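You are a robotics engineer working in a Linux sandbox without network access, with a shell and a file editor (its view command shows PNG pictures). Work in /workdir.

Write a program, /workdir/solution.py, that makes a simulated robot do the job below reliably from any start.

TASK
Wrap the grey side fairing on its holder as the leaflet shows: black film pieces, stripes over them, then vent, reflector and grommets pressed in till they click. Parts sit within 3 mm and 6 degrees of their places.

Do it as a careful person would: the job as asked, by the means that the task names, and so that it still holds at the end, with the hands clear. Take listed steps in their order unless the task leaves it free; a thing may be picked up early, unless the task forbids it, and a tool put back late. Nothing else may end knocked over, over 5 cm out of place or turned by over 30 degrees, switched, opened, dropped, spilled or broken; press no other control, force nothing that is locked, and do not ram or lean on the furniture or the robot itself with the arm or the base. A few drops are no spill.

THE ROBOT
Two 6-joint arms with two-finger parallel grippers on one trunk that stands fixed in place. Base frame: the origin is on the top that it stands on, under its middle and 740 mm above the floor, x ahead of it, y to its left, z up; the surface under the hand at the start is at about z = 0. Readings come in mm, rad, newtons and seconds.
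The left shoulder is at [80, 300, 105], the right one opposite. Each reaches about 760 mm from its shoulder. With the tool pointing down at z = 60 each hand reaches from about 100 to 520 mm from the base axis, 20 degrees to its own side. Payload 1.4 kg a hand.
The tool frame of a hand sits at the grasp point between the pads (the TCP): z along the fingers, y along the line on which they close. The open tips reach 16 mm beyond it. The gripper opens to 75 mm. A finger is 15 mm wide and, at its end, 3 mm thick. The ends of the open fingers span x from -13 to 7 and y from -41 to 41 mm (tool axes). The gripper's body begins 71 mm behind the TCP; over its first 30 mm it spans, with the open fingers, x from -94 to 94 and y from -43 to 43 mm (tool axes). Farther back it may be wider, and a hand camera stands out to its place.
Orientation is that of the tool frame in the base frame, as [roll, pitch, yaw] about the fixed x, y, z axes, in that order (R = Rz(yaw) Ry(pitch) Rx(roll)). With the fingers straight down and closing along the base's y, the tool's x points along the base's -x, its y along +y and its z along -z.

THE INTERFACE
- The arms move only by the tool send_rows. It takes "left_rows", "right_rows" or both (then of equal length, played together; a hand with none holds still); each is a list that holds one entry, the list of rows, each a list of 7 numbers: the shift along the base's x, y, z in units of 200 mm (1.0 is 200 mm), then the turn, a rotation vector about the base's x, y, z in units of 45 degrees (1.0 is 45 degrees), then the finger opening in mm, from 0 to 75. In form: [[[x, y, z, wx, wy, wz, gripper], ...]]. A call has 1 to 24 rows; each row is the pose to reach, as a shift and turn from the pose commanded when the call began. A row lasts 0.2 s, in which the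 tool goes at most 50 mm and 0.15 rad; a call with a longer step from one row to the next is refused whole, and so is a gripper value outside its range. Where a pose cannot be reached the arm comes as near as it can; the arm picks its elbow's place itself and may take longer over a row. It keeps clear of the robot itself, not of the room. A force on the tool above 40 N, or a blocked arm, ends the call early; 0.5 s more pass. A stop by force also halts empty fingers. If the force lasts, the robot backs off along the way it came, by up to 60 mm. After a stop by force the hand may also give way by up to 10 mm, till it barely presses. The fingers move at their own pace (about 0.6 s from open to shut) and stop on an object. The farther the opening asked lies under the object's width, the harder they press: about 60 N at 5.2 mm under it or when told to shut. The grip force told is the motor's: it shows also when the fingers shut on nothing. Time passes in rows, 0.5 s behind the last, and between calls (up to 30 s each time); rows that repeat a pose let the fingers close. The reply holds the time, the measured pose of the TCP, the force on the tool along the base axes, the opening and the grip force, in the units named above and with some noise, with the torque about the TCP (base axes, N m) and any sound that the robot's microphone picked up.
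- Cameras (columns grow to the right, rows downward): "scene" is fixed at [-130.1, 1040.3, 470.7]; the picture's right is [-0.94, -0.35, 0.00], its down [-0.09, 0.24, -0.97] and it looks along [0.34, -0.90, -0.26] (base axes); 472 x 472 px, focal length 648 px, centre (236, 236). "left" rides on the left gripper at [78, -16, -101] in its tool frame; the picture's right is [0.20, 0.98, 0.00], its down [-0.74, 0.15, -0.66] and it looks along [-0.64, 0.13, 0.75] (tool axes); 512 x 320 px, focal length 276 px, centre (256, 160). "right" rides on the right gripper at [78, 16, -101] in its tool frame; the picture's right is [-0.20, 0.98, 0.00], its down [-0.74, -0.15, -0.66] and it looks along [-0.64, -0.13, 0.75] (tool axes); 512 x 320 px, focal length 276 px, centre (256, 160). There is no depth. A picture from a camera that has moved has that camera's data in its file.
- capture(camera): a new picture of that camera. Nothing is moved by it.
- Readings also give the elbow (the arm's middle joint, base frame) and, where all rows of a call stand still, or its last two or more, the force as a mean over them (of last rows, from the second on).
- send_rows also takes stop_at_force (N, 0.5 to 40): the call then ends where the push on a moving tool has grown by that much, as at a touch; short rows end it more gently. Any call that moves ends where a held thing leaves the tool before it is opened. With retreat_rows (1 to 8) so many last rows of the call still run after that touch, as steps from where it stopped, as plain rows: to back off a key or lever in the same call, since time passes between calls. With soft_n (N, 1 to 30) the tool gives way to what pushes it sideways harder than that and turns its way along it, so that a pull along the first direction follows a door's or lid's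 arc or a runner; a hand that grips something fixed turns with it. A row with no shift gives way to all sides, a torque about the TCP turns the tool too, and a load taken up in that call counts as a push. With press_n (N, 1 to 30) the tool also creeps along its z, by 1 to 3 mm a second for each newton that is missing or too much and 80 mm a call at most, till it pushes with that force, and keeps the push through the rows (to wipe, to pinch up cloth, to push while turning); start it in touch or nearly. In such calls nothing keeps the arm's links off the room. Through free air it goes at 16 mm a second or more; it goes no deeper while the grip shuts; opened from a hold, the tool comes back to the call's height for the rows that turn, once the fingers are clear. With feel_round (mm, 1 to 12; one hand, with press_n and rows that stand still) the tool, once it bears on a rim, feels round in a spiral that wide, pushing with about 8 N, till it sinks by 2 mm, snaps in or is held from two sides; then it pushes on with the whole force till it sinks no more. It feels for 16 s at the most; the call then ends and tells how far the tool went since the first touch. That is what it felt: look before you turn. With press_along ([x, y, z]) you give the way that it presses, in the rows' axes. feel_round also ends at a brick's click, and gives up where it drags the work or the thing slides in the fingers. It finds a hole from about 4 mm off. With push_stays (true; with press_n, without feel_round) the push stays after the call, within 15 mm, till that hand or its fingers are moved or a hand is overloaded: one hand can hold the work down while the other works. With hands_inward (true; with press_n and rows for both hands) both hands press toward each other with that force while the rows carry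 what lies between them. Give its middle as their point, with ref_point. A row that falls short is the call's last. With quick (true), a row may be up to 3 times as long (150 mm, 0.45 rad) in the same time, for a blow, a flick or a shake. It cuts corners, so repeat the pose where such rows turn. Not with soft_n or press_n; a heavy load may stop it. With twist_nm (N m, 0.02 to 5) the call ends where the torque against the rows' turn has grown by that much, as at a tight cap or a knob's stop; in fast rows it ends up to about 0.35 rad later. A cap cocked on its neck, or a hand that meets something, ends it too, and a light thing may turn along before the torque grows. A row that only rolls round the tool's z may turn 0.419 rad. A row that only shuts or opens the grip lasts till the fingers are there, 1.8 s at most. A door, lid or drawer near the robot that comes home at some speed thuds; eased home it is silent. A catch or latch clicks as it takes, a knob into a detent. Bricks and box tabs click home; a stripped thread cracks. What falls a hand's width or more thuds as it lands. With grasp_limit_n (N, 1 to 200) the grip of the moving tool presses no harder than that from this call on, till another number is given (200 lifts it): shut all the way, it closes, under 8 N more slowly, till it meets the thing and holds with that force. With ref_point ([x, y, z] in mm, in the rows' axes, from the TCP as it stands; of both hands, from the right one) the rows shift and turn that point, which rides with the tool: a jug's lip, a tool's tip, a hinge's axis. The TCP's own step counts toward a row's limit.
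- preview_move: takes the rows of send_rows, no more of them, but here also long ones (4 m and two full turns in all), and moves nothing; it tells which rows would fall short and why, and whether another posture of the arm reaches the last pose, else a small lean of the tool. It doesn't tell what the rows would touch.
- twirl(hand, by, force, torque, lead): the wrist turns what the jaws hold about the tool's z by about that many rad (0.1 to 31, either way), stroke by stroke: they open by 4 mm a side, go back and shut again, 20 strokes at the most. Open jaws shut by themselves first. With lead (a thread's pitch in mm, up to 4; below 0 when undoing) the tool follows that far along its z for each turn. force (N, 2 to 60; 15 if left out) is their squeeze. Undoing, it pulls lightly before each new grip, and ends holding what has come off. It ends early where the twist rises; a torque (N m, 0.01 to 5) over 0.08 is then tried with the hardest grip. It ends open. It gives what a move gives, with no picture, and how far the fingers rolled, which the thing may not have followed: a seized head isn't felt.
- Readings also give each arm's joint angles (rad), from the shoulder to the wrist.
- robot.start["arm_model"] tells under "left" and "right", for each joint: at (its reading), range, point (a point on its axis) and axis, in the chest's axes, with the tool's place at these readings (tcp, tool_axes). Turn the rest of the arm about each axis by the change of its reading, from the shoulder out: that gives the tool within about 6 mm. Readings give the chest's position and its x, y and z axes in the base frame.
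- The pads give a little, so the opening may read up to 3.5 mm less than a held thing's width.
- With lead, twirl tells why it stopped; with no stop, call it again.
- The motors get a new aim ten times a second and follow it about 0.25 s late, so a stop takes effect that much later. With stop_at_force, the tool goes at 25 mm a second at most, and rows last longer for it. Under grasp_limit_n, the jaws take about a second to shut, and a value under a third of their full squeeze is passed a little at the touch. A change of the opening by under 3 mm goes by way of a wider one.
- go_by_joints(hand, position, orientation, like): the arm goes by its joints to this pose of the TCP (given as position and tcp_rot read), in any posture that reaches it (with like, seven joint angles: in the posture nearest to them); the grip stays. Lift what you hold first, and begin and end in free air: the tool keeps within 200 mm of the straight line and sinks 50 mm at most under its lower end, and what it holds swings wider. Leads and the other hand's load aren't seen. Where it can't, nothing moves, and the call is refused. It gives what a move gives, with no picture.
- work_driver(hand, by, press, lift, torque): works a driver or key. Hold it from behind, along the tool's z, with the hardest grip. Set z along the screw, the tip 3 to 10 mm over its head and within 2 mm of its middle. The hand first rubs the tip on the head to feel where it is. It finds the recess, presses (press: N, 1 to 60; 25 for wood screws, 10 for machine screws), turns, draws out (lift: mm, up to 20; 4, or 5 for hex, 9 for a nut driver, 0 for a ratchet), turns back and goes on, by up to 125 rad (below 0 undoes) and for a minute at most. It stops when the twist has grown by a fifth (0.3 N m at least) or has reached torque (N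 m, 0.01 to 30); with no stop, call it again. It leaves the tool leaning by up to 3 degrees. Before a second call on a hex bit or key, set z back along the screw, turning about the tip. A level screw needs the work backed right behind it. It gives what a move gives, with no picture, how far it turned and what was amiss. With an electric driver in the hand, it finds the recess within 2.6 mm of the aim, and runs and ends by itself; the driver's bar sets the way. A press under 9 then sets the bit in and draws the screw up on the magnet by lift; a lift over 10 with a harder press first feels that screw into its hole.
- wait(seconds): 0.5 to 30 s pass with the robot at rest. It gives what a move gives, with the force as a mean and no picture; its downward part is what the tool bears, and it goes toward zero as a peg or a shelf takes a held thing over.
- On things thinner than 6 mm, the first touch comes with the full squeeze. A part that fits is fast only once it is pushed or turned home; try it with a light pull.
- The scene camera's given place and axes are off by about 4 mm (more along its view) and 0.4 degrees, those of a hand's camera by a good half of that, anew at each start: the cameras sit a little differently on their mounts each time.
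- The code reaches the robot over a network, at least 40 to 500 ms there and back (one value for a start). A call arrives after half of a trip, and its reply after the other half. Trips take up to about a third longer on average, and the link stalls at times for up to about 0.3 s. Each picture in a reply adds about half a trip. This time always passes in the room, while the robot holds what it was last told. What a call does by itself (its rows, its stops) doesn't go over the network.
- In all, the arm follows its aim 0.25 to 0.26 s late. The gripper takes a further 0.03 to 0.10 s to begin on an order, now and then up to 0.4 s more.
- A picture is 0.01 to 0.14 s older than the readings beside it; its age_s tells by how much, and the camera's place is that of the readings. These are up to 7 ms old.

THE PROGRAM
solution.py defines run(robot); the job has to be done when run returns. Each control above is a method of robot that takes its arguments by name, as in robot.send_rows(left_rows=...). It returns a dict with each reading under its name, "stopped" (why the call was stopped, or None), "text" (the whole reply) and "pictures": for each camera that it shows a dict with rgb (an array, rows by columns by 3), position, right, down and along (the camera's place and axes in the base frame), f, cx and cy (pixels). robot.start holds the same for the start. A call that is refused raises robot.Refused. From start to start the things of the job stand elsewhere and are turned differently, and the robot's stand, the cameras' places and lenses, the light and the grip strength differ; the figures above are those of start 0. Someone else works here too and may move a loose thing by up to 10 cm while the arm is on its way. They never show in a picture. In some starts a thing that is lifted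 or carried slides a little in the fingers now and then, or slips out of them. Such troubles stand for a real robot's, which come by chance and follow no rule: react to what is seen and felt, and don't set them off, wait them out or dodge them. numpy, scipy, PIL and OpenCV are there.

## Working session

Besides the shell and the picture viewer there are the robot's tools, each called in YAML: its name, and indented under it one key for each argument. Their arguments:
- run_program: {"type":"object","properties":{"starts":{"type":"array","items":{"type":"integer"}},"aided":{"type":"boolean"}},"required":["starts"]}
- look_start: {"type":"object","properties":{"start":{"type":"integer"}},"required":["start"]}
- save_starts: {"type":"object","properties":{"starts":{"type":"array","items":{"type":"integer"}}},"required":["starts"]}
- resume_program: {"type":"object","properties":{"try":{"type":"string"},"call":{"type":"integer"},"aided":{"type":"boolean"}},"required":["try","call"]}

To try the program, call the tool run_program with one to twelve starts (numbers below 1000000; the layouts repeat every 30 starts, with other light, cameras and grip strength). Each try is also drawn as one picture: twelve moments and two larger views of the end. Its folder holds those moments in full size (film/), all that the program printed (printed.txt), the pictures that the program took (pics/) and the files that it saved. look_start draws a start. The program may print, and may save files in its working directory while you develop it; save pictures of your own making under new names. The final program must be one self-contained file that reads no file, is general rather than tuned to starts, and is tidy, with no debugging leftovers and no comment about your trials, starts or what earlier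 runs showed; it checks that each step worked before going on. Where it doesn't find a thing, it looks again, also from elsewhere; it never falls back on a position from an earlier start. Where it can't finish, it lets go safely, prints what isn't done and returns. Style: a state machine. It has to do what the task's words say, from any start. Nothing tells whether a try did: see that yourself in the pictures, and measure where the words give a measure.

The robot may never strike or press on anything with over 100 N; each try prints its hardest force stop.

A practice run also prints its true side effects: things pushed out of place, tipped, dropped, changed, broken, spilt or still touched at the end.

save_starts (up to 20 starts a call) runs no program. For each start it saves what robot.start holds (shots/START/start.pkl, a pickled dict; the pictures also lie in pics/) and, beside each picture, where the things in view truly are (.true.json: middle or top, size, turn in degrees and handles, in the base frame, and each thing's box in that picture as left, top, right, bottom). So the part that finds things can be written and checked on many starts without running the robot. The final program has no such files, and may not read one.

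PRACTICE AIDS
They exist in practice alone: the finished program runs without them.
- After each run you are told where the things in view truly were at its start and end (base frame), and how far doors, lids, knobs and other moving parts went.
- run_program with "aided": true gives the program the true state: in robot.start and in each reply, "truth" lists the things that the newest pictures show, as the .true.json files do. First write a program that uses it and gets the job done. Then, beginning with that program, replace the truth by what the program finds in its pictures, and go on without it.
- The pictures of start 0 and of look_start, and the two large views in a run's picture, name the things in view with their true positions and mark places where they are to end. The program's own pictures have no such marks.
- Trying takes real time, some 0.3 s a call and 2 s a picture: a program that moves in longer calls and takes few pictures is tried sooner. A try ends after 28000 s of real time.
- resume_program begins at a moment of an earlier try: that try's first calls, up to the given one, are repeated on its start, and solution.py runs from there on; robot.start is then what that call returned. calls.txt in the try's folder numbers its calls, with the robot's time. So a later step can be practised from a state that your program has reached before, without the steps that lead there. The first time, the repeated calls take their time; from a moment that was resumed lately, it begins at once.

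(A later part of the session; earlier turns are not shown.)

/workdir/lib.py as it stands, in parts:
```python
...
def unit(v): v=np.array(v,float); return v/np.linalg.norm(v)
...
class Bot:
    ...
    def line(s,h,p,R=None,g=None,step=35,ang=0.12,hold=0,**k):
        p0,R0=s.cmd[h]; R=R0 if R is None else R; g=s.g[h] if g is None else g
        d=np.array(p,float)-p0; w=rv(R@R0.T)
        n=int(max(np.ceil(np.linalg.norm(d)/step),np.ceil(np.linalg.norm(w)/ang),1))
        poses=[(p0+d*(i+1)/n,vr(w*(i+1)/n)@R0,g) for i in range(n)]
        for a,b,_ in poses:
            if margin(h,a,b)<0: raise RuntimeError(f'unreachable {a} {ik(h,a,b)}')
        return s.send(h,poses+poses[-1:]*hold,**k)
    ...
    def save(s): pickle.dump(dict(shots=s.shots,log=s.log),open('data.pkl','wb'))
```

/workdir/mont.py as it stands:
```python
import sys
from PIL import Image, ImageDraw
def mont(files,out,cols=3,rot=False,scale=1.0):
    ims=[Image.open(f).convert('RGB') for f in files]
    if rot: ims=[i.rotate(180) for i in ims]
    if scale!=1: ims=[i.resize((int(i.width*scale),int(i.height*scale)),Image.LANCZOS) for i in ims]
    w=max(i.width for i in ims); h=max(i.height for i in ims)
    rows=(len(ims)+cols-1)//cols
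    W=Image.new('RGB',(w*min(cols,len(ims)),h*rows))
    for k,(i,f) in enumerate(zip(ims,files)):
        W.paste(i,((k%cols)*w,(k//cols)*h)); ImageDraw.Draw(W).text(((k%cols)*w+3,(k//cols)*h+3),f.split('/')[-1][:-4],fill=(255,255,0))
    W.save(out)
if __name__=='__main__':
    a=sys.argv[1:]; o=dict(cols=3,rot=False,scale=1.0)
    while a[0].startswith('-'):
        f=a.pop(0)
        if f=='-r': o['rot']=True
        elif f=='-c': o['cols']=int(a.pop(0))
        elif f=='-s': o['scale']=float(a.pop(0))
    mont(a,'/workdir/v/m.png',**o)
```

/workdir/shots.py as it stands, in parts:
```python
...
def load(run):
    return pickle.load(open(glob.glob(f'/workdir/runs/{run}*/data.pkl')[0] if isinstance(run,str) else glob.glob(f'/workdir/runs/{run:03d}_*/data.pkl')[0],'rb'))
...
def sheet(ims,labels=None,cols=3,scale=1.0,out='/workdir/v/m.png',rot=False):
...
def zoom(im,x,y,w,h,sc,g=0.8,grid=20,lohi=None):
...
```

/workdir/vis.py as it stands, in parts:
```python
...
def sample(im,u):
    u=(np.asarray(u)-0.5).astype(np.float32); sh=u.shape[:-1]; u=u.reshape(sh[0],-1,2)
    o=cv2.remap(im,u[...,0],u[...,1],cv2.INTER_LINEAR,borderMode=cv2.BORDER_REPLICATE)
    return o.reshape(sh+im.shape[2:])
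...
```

View /workdir/v/m.png

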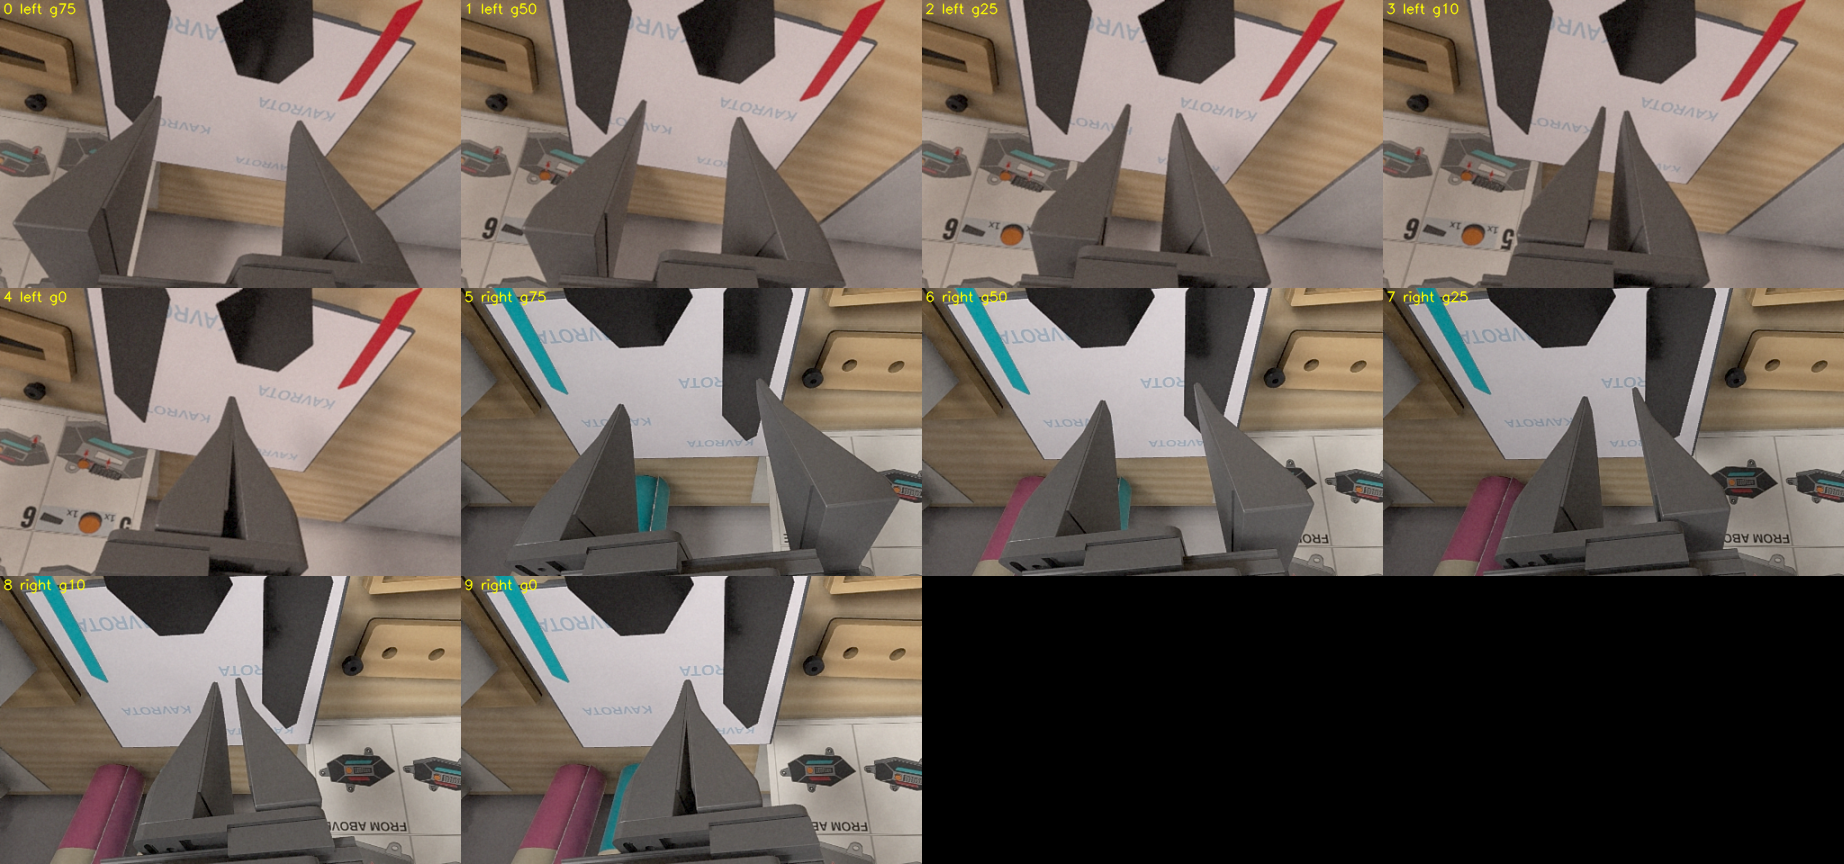

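View /workdir/v/m2.png

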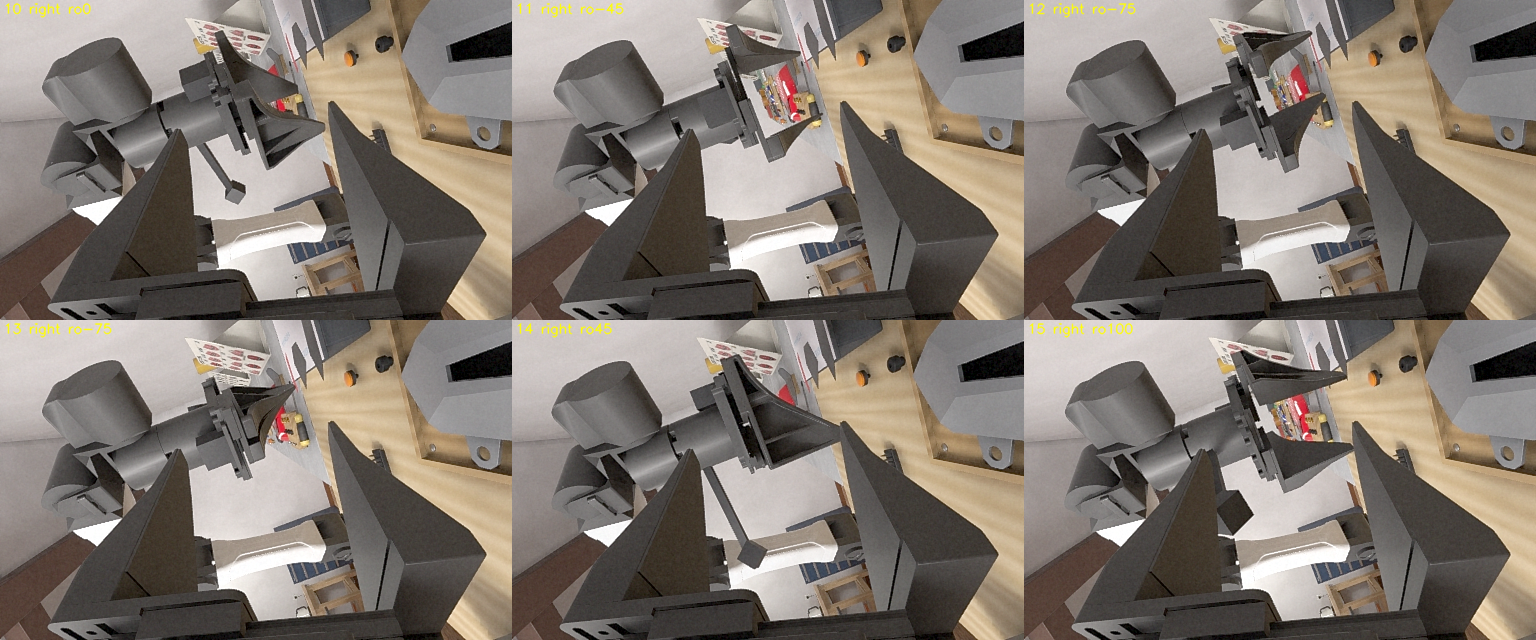

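```bash
cd /workdir; cat > /tmp/z.py <<'E'
import sys; sys.path.insert(0,'/workdir')
from shots import *
S=load(12)['shots']
ims=[zoom(S[i]['pic']['rgb'],180,20,170,170,4,g=0.55) for i in (10,11,12,13,14,15)]
sheet(ims,cols=3)
ims=[zoom(S[i]['pic']['rgb'],x,90,110,90,6,g=0.6) for i,x in ((2,200),(3,200),(4,200),(7,210),(8,210),(9,210))]
sheet(ims,cols=3,out='/workdir/v/m2.png')
E
python3 /tmp/z.py
```

```text
(no output)
```

View /workdir/v/m.png

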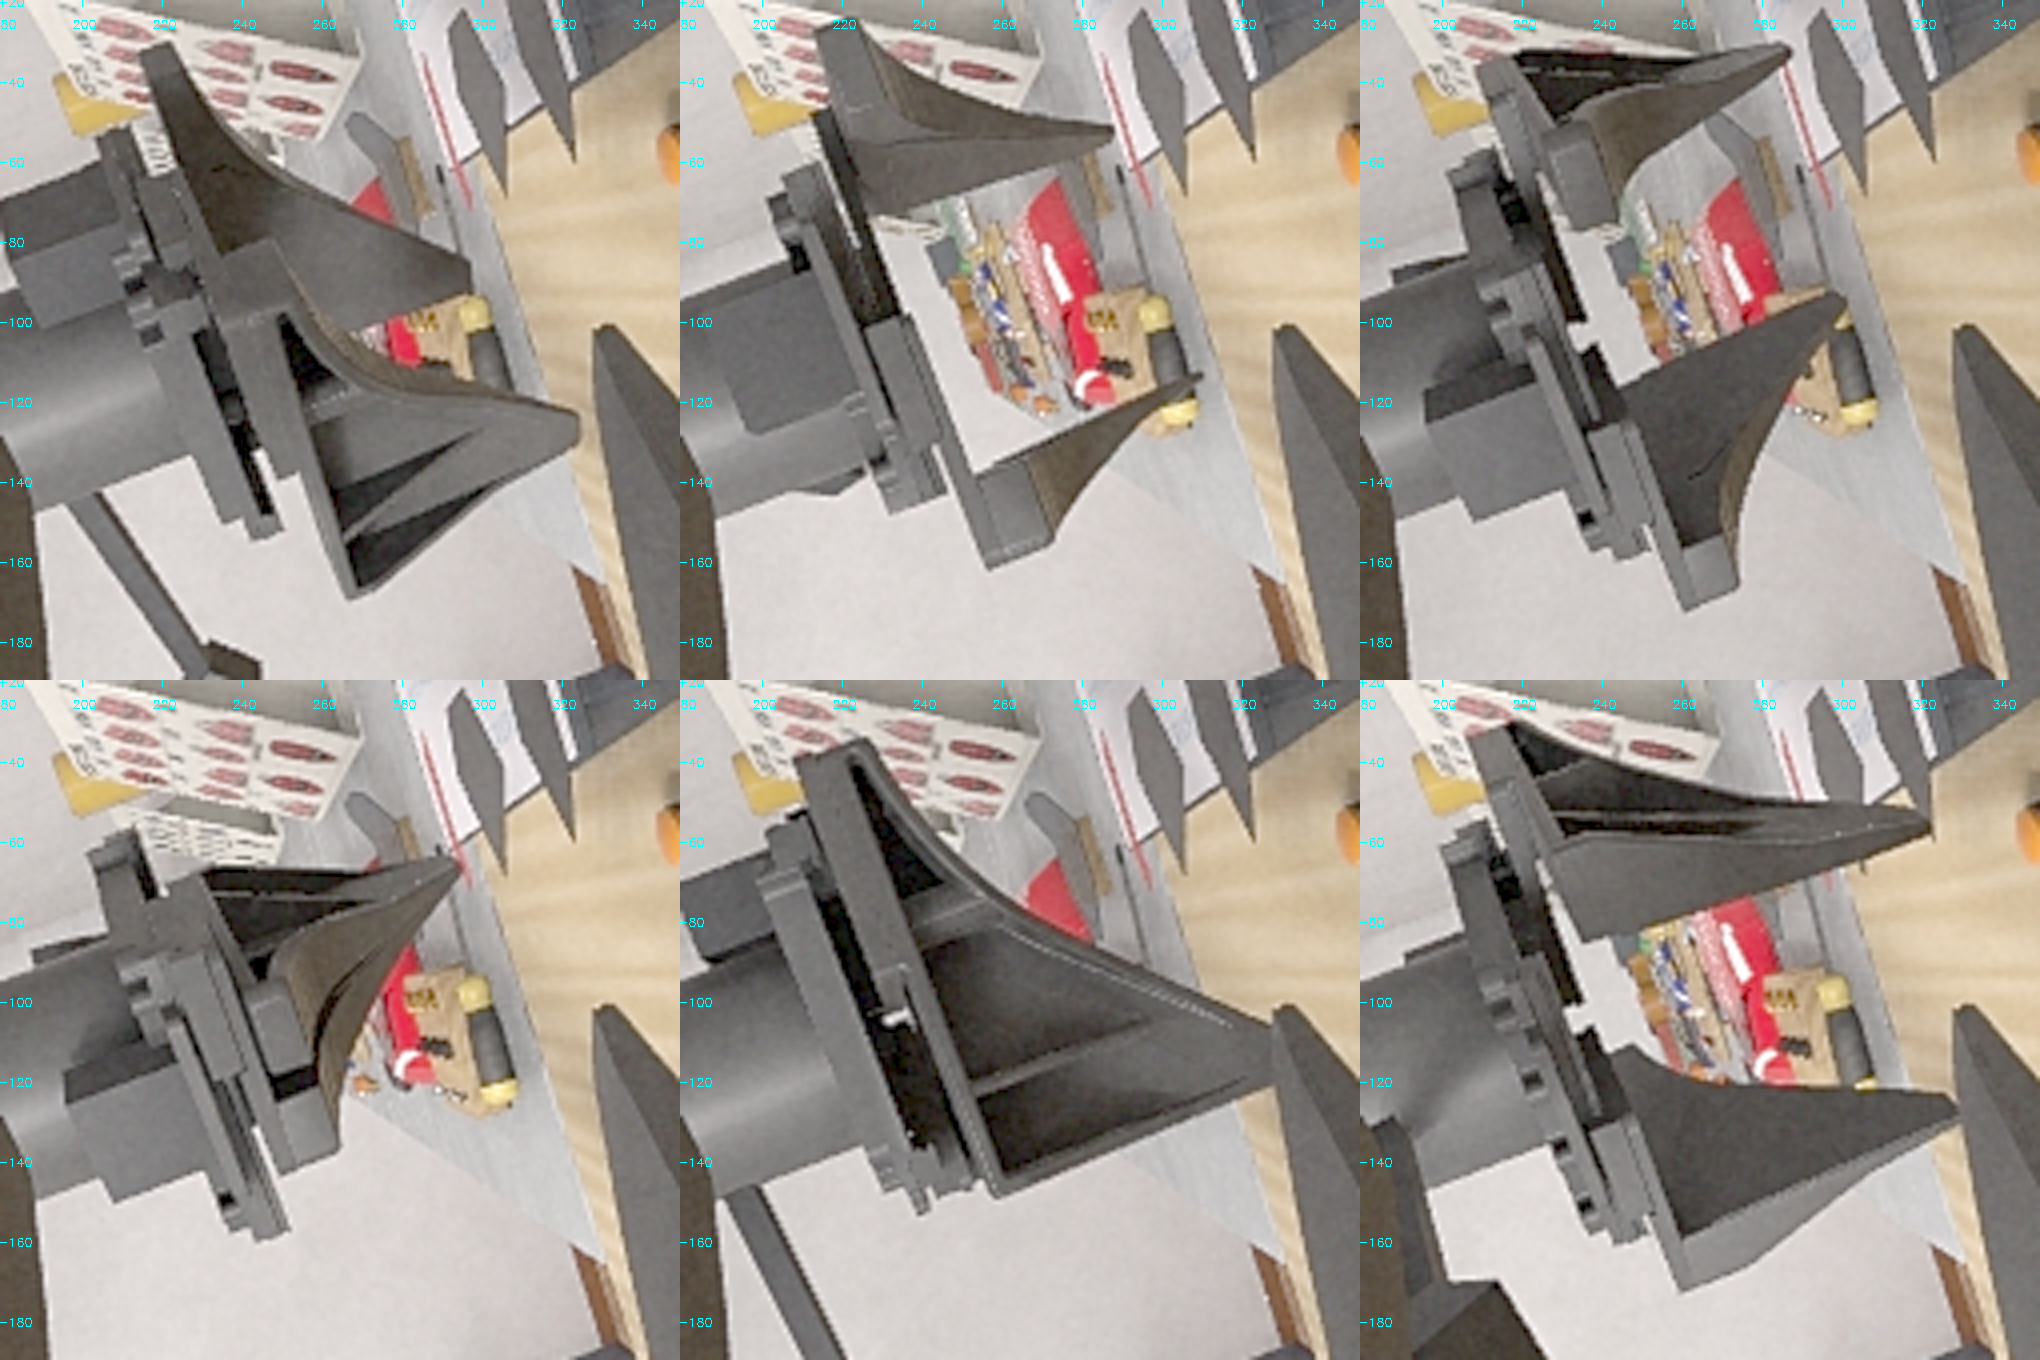

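View /workdir/v/m2.png

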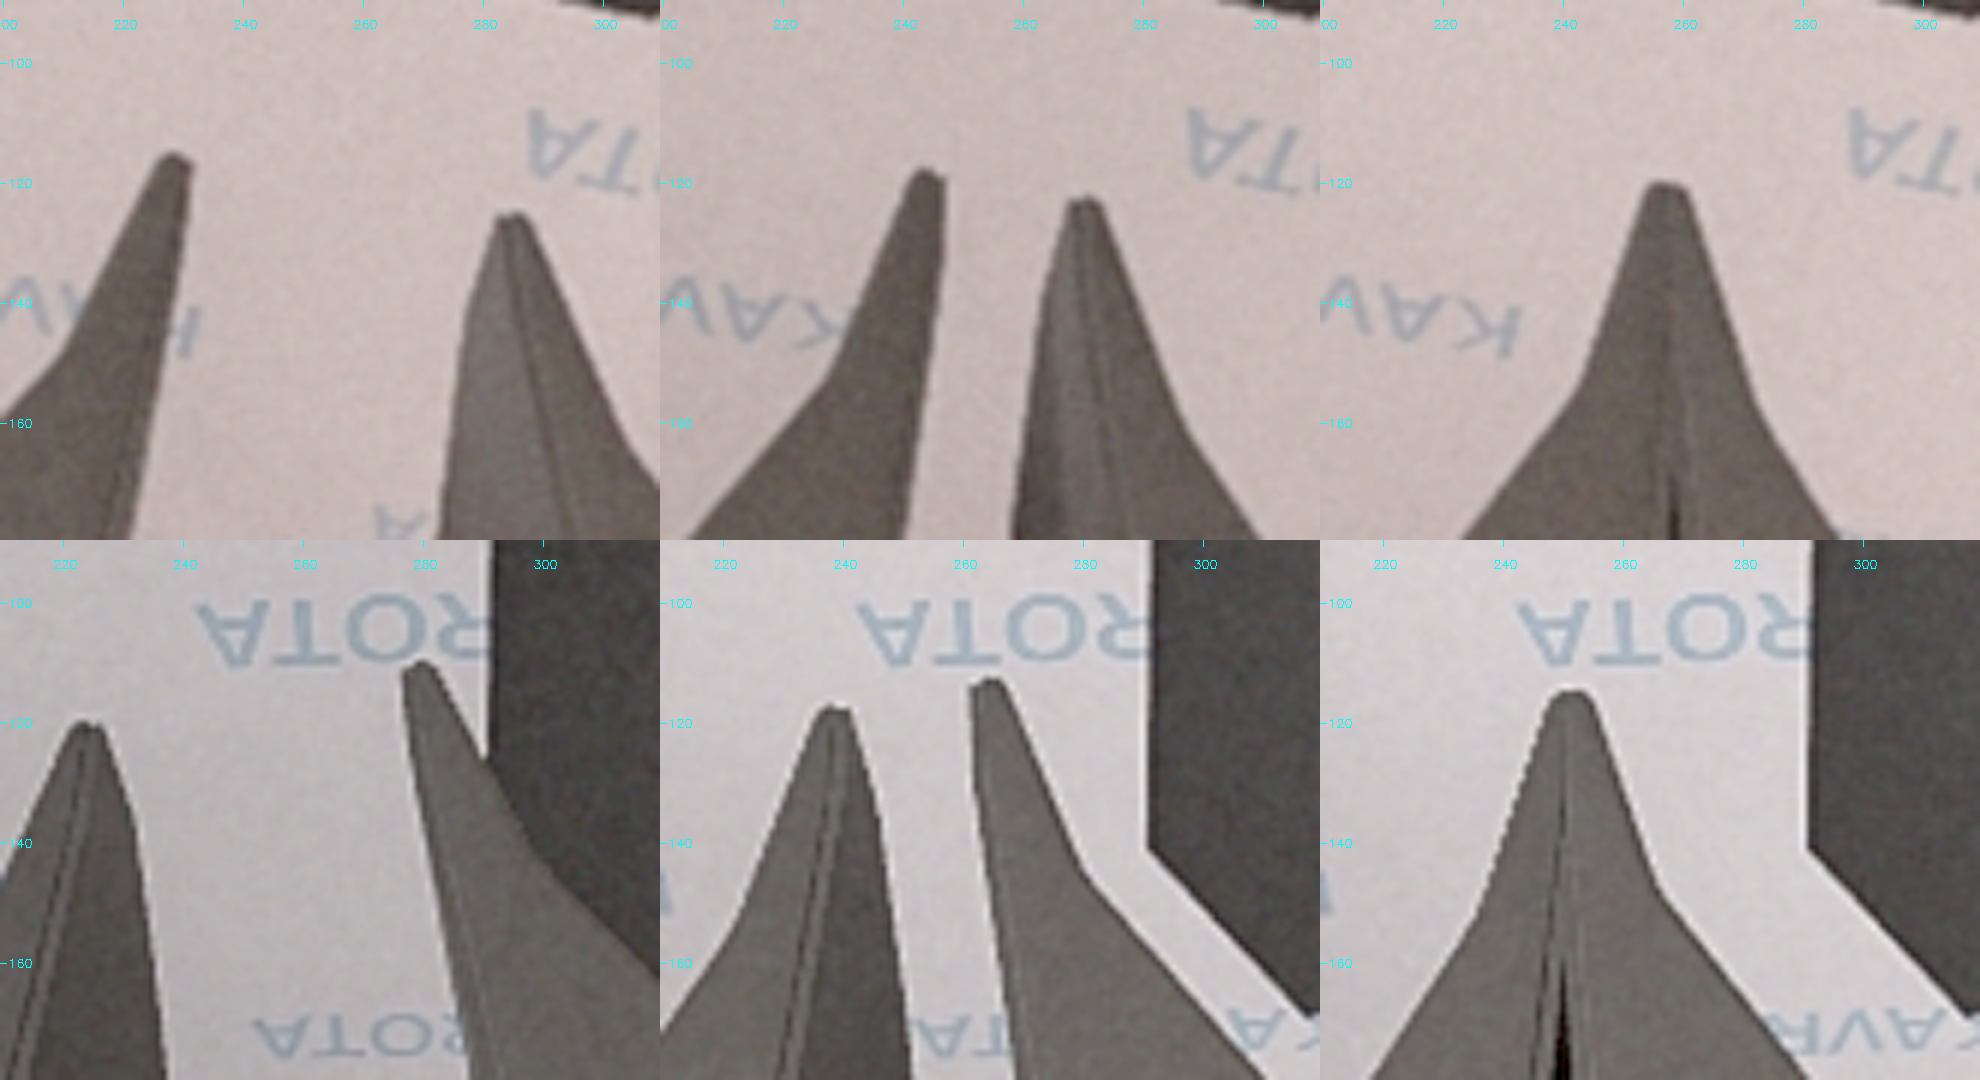

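```bash
cd /workdir; python3 - <<'E'
from shots import *
S=load(7)['shots']
print([(i,s['cam'][0],s['tag']) for i,s in enumerate(S)])
E
python3 shots.py 7 19:23 -c 2 -s 1.9 -r -g 0.8; cat start0/pics/000_scene.json | head -50
```

```text
[(0, 'r', 'blockR'), (1, 'r', 'blockR'), (2, 'r', 'blockR'), (3, 'r', 'fair'), (4, 'r', 'fair'), (5, 'r', 'fair'), (6, 'r', 'fair'), (7, 'r', 'fair'), (8, 'r', 'fair'), (9, 'r', 'fair'), (10, 'r', 'fair'), (11, 'r', 'fair'), (12, 'r', 'fair'), (13, 'r', 'fair'), (14, 'r', 'fair'), (15, 'r', 'fair'), (16, 'r', 'fair'), (17, 'r', 'fair'), (18, 'r', 'fair'), (19, 'r', 'plan'), (20, 'r', 'plan'), (21, 'r', 'plan'), (22, 'r', 'plan'), (23, 'l', 'blockL'), (24, 'l', 'blockL'), (25, 'l', 'blockL'), (26, 'l', 'fair'), (27, 'l', 'fair'), (28, 'l', 'fair'), (29, 'l', 'fair'), (30, 'l', 'fair'), (31, 'l', 'fair'), (32, 'l', 'fair'), (33, 'l', 'fair'), (34, 'l', 'fair'), (35, 'l', 'fair'), (36, 'l', 'fair'), (37, 'l', 'fair'), (38, 'l', 'fair'), (39, 'l', 'fair'), (40, 'l', 'fair'), (41, 'l', 'fair'), (42, 'l', 'vent'), (43, 'l', 'vent'), (44, 'l', 'vent'), (45, 'l', 'grom'), (46, 'l', 'grom'), (47, 'l', 'refl')]
{"position": [-130.1, 1040.3, 470.7], "right": [-0.9359, -0.3523, 0.0], "down": [-0.091, 0.2417, -0.9661], "along": [0.3404, -0.9041, -0.2582], "f": 648.4, "cx": 236.0, "cy": 236.0, "age_s": 0.019}
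```

View /workdir/v/m.png

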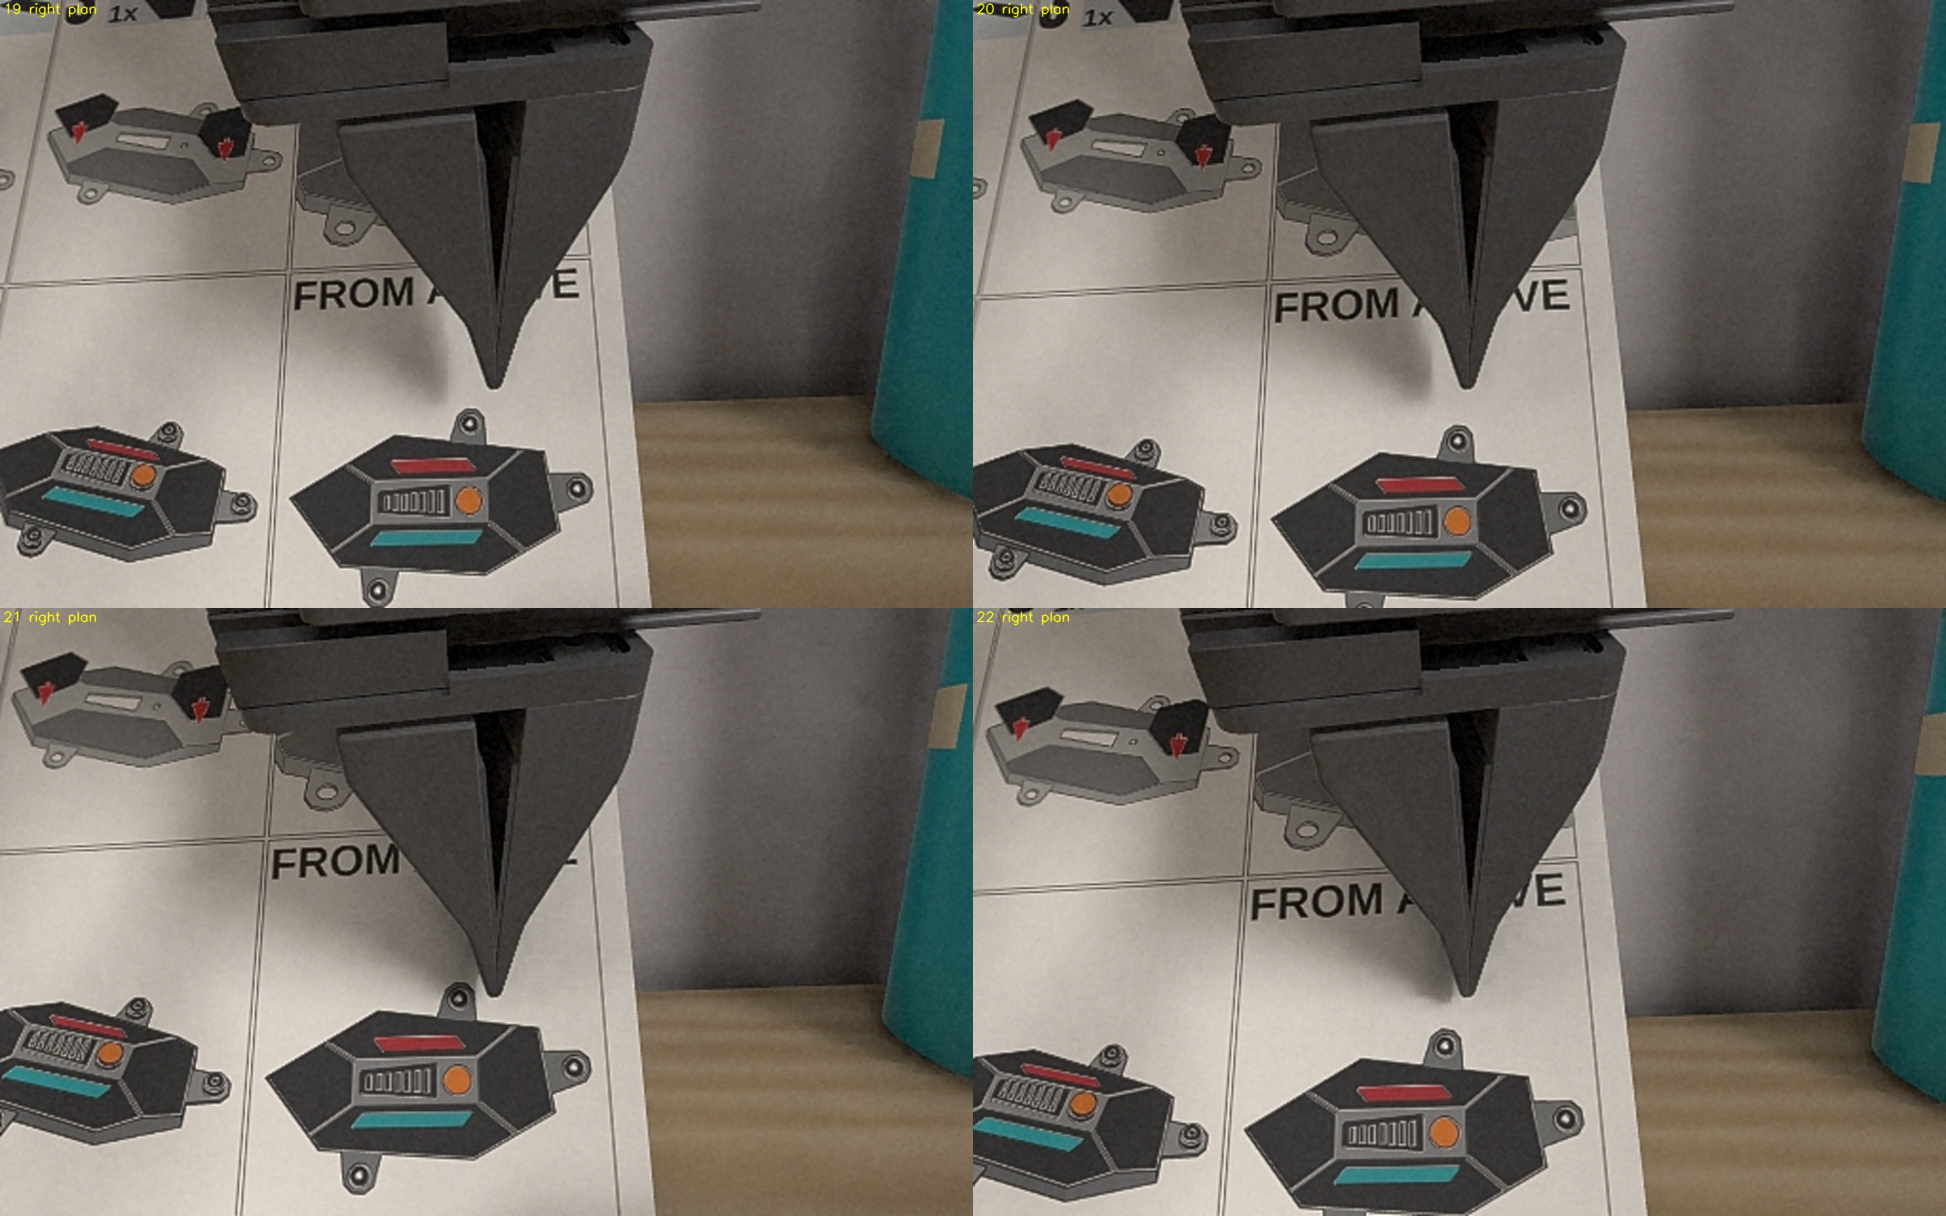

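View /workdir/runs/011_start3/film.png

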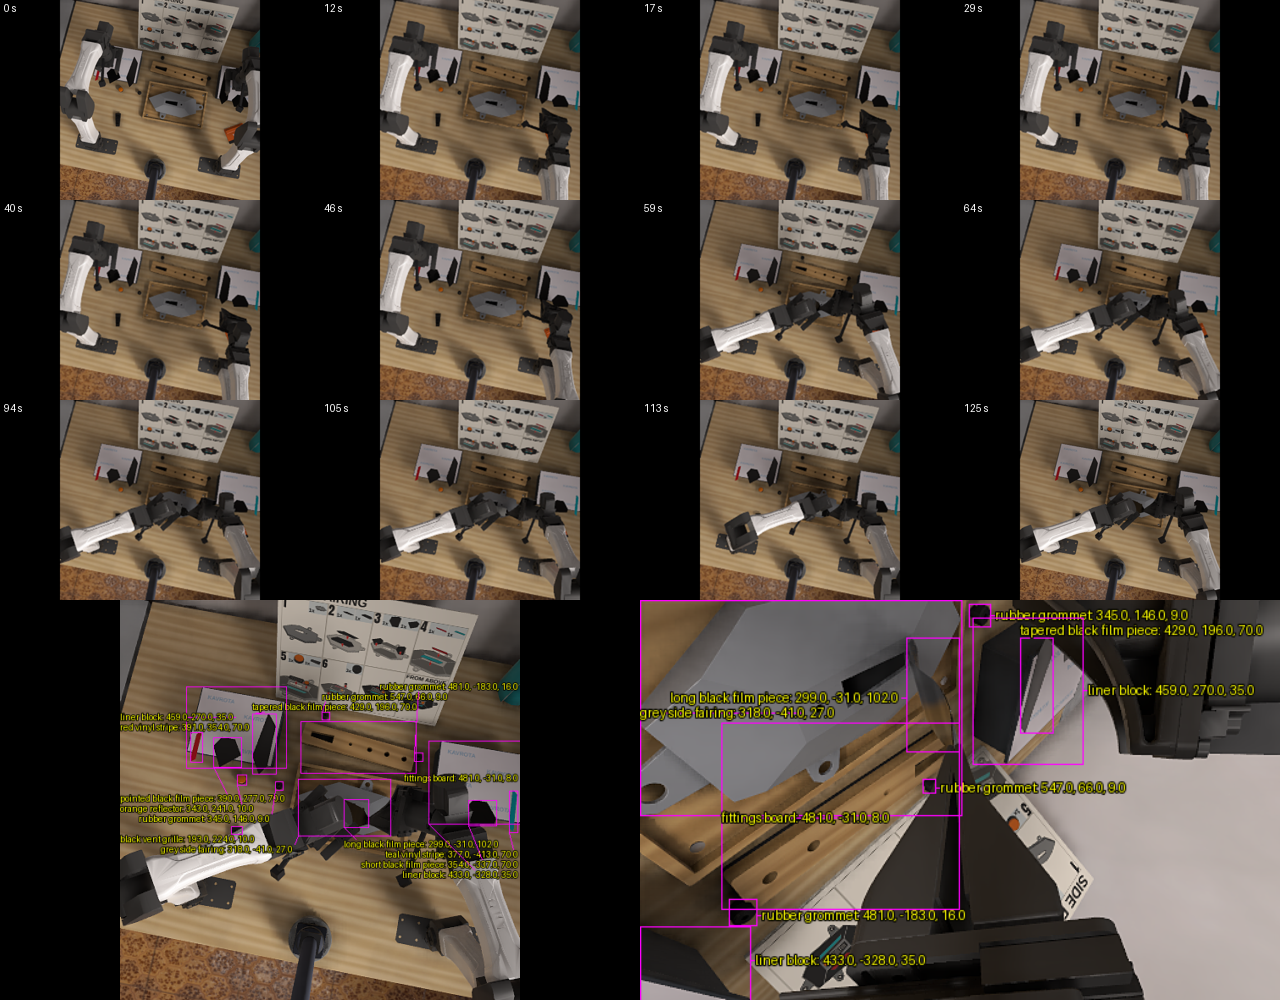

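```bash
cd /workdir; cat > plan.py <<'E'
from vis import *; from shots import *
from scipy.optimize import least_squares
S=load(7)['shots']
O=np.array([(-136.16,9.36),(-40.46,61.05),(95.23,42.77),(105.49,-23.16),(39.61,-57.06),(-86.35,-49.31)])
L=np.array([(29.38,68.33),(122.05,10.52),(-52.38,-68.01),(27.35,2.77)])
px={21:[(266,1078-608),(351,1011-608),(540,1027-608),(555,1111-608),(474,1160-608),(315,1156-608)],
19:[(290,497),(366,435),(544,451),(559,529),(486,575),(334,567)],
20:[(1271-973,519),(1380-973,453),(1535-973,470),(1552-973,552),(1478-973,598),(1317-973,593)],
22:[(1244-973,1130-608),(1361-973,1059-608),(1530-973,1077-608),(1546-973,1166-608),(1468-973,1214-608),(1295-973,1207-608)]}
px[21][1]=(379,1011-608); px[19][1]=(393,435)
sc=6; out=[]
for i,p in px.items():
    im=np.ascontiguousarray(S[i]['pic']['rgb'][::-1,::-1]).astype(np.float32); lum=im.mean(2)
    H=cv2.findHomography(O,np.array(p)/1.9)[0]
    ap=lambda H,X:(np.c_[X,np.ones(len(X))]@H.T)[:,:2]/(np.c_[X,np.ones(len(X))]@H.T)[:,2:]
    X=[];N=[]
    for a,b in zip(O,np.roll(O,-1,0)):
        t=np.linspace(.06,.94,25)[:,None]; X.append(a+t*(b-a)); d=unit(b-a); N.append(np.tile([-d[1],d[0]],(25,1)))
    X=np.vstack(X);N=np.vstack(N); keep=np.min(np.linalg.norm(X[:,None]-L[:3],axis=2),1)>27; X=X[keep];N=N[keep]
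    w=0.5
    for it in range(4):
        s=np.arange(-4,4.01,.1); G=ap(H,(X[:,None]+(s[None,:,None]+w)*N[:,None]).reshape(-1,2)).reshape(len(X),-1,2)
        pr=sample(lum,G); d=pr[:,10:]-pr[:,:-10]; j=d.argmax(1); U=G[np.arange(len(X)),j+5]; ok=(U[:,1]<317)
        def f(x):
            Hh=H@(np.eye(3)+np.r_[x[:8],0].reshape(3,3)*np.array([[.01,.01,1],[.01,.01,1],[1e-4,1e-4,0]]))
            return ((ap(np.linalg.inv(Hh),U)-X)*N).sum(1)[ok]-w
        r=least_squares(f,np.zeros(8),loss='cauchy',f_scale=.3); x=r.x
        H=H@(np.eye(3)+np.r_[x[:8],0].reshape(3,3)*np.array([[.01,.01,1],[.01,.01,1],[1e-4,1e-4,0]]))
    print(i,np.std(r.fun))
    gx,gy=np.meshgrid((np.arange(290*sc)+.5)/sc-145,85-(np.arange(170*sc)+.5)/sc)
    U=(ap(H,np.c_[gx.ravel(),gy.ravel()]).reshape(*gx.shape,2)-.5).astype(np.float32)
    out.append(cv2.remap(im,U[...,0],U[...,1],cv2.INTER_CUBIC))
M=np.mean(out,0); np.save('plan.npy',M)
z=gam(M.clip(0,255),.7).copy()
P=lambda q:(int((q[0]+145)*sc),int((85-q[1])*sc))
for q in np.vstack([O,L,[(-58.61,-13.94),(-58.61,19.84),(43.15,19.84),(43.15,-13.94),(-85.89,36.51),(77.07,45.22),(74.77,-38.97),(-95.91,-38.04)]]): cv2.circle(z,P(q),3,(0,255,0),-1)
for x in range(-140,141,20): cv2.line(z,P((x,85)),P((x,82)),(0,0,255)); cv2.putText(z,str(x),P((x-2,79)),0,.5,(0,0,255))
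for y in range(-80,81,20): cv2.line(z,P((-145,y)),P((-142,y)),(0,0,255)); cv2.putText(z,str(y),P((-141,y-1)),0,.5,(0,0,255))
cv2.imwrite('v/m.png',z[...,::-1])
for nm,v in (('red',M[...,0]-M[...,1]),('teal',M[...,1]-M[...,0]),('refl',M[...,0]-M[...,2])):
    roi={'red':(abs(gy-31)<12)&(abs(gx)<60),'teal':(abs(gy+25)<12)&(abs(gx)<75),'refl':np.hypot(gx-27,gy-3)<15}[nm]
    t=(np.percentile(v[roi],90)+np.percentile(v[roi],10))/2; m=(v>t)&roi
    c=max(cv2.findContours(m.astype(np.uint8),0,1)[0],key=len); q=cv2.approxPolyDP(c,12,True)[:,0]
    print(nm,'centroid',gx[m].mean(),gy[m].mean(),'area',m.sum()/36,'y',np.percentile(gy[m],[1,99]),np.c_[q[:,0]/sc-145,85-q[:,1]/sc].tolist(),np.polyfit(gx[m&(abs(gx-gx[m].mean())<28)],gy[m&(abs(gx-gx[m].mean())<28)],1))
E
python3 plan.py
```

```text
21 0.46215739920356164
19 0.30217254729982534
20 0.3735074397593223
22 0.3400631806132231
red centroid -5.277604166666666 33.18030598958333 area 711.1111111111111 y [27.92 38.58] [[-41.0, 37.5], [-32.5, 28.166666666666664], [31.166666666666657, 29.0], [23.166666666666657, 38.166666666666664]] [-0.01 33.12]
teal centroid -10.705324591616815 -26.810230225391262 area 919.3888888888889 y [-31.75 -21.75] [[-58.16666666666667, -30.0], [29.166666666666657, -31.66666666666667], [36.83333333333334, -23.33333333333333], [-49.66666666666667, -21.5]] [ -0.   -26.86]
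refl centroid 27.24163115826998 3.0356267580137577 area 332.47222222222223 y [-6.42 12.75] [[25.166666666666657, 13.333333333333329], [18.833333333333343, 9.333333333333329], [17.0, 0.8333333333333286], [21.666666666666657, -5.333333333333329], [30.666666666666657, -6.666666666666671], [35.66666666666666, -3.1666666666666714], [37.0, 5.666666666666671], [32.5, 11.666666666666671]] [-0.04  4.19]
```

View /workdir/v/m.png

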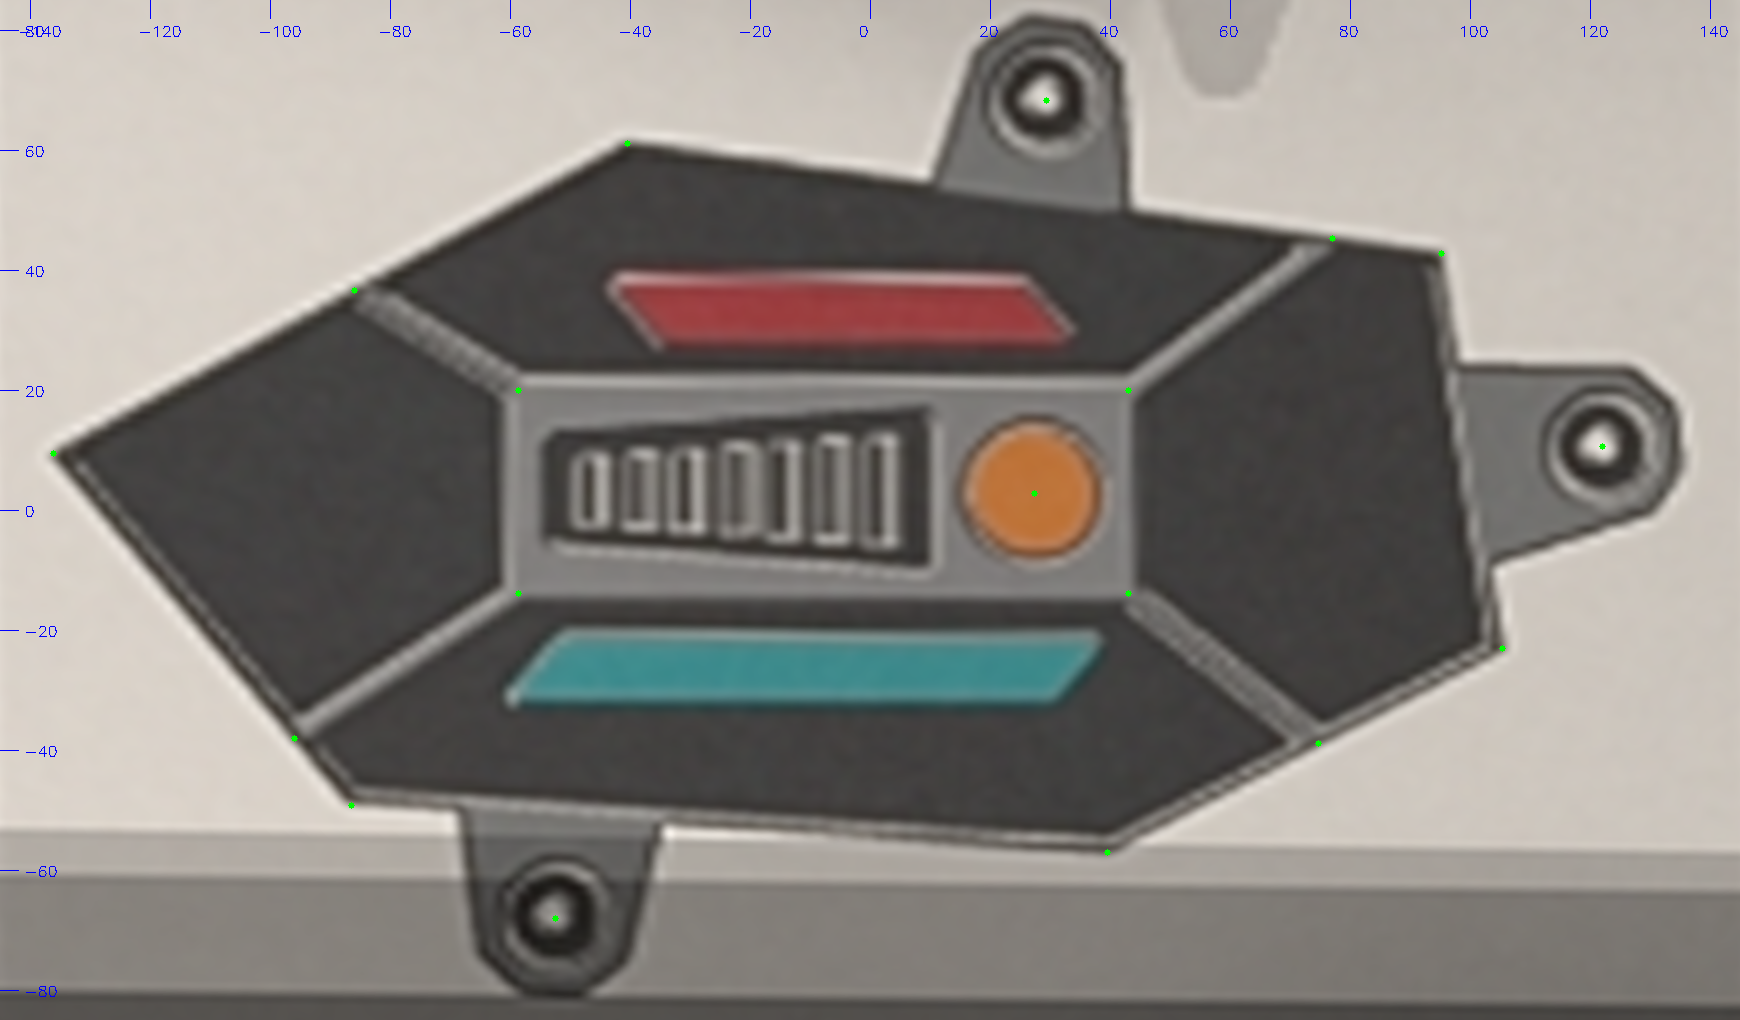

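```bash
cd /workdir
python3 mont.py -r -c 6 -s 0.62 $(for i in $(seq 0 29); do cp shots/$i/pics/000_left.png /tmp/L$i.png; echo /tmp/L$i.png; done)
```

```text
(no output)
```

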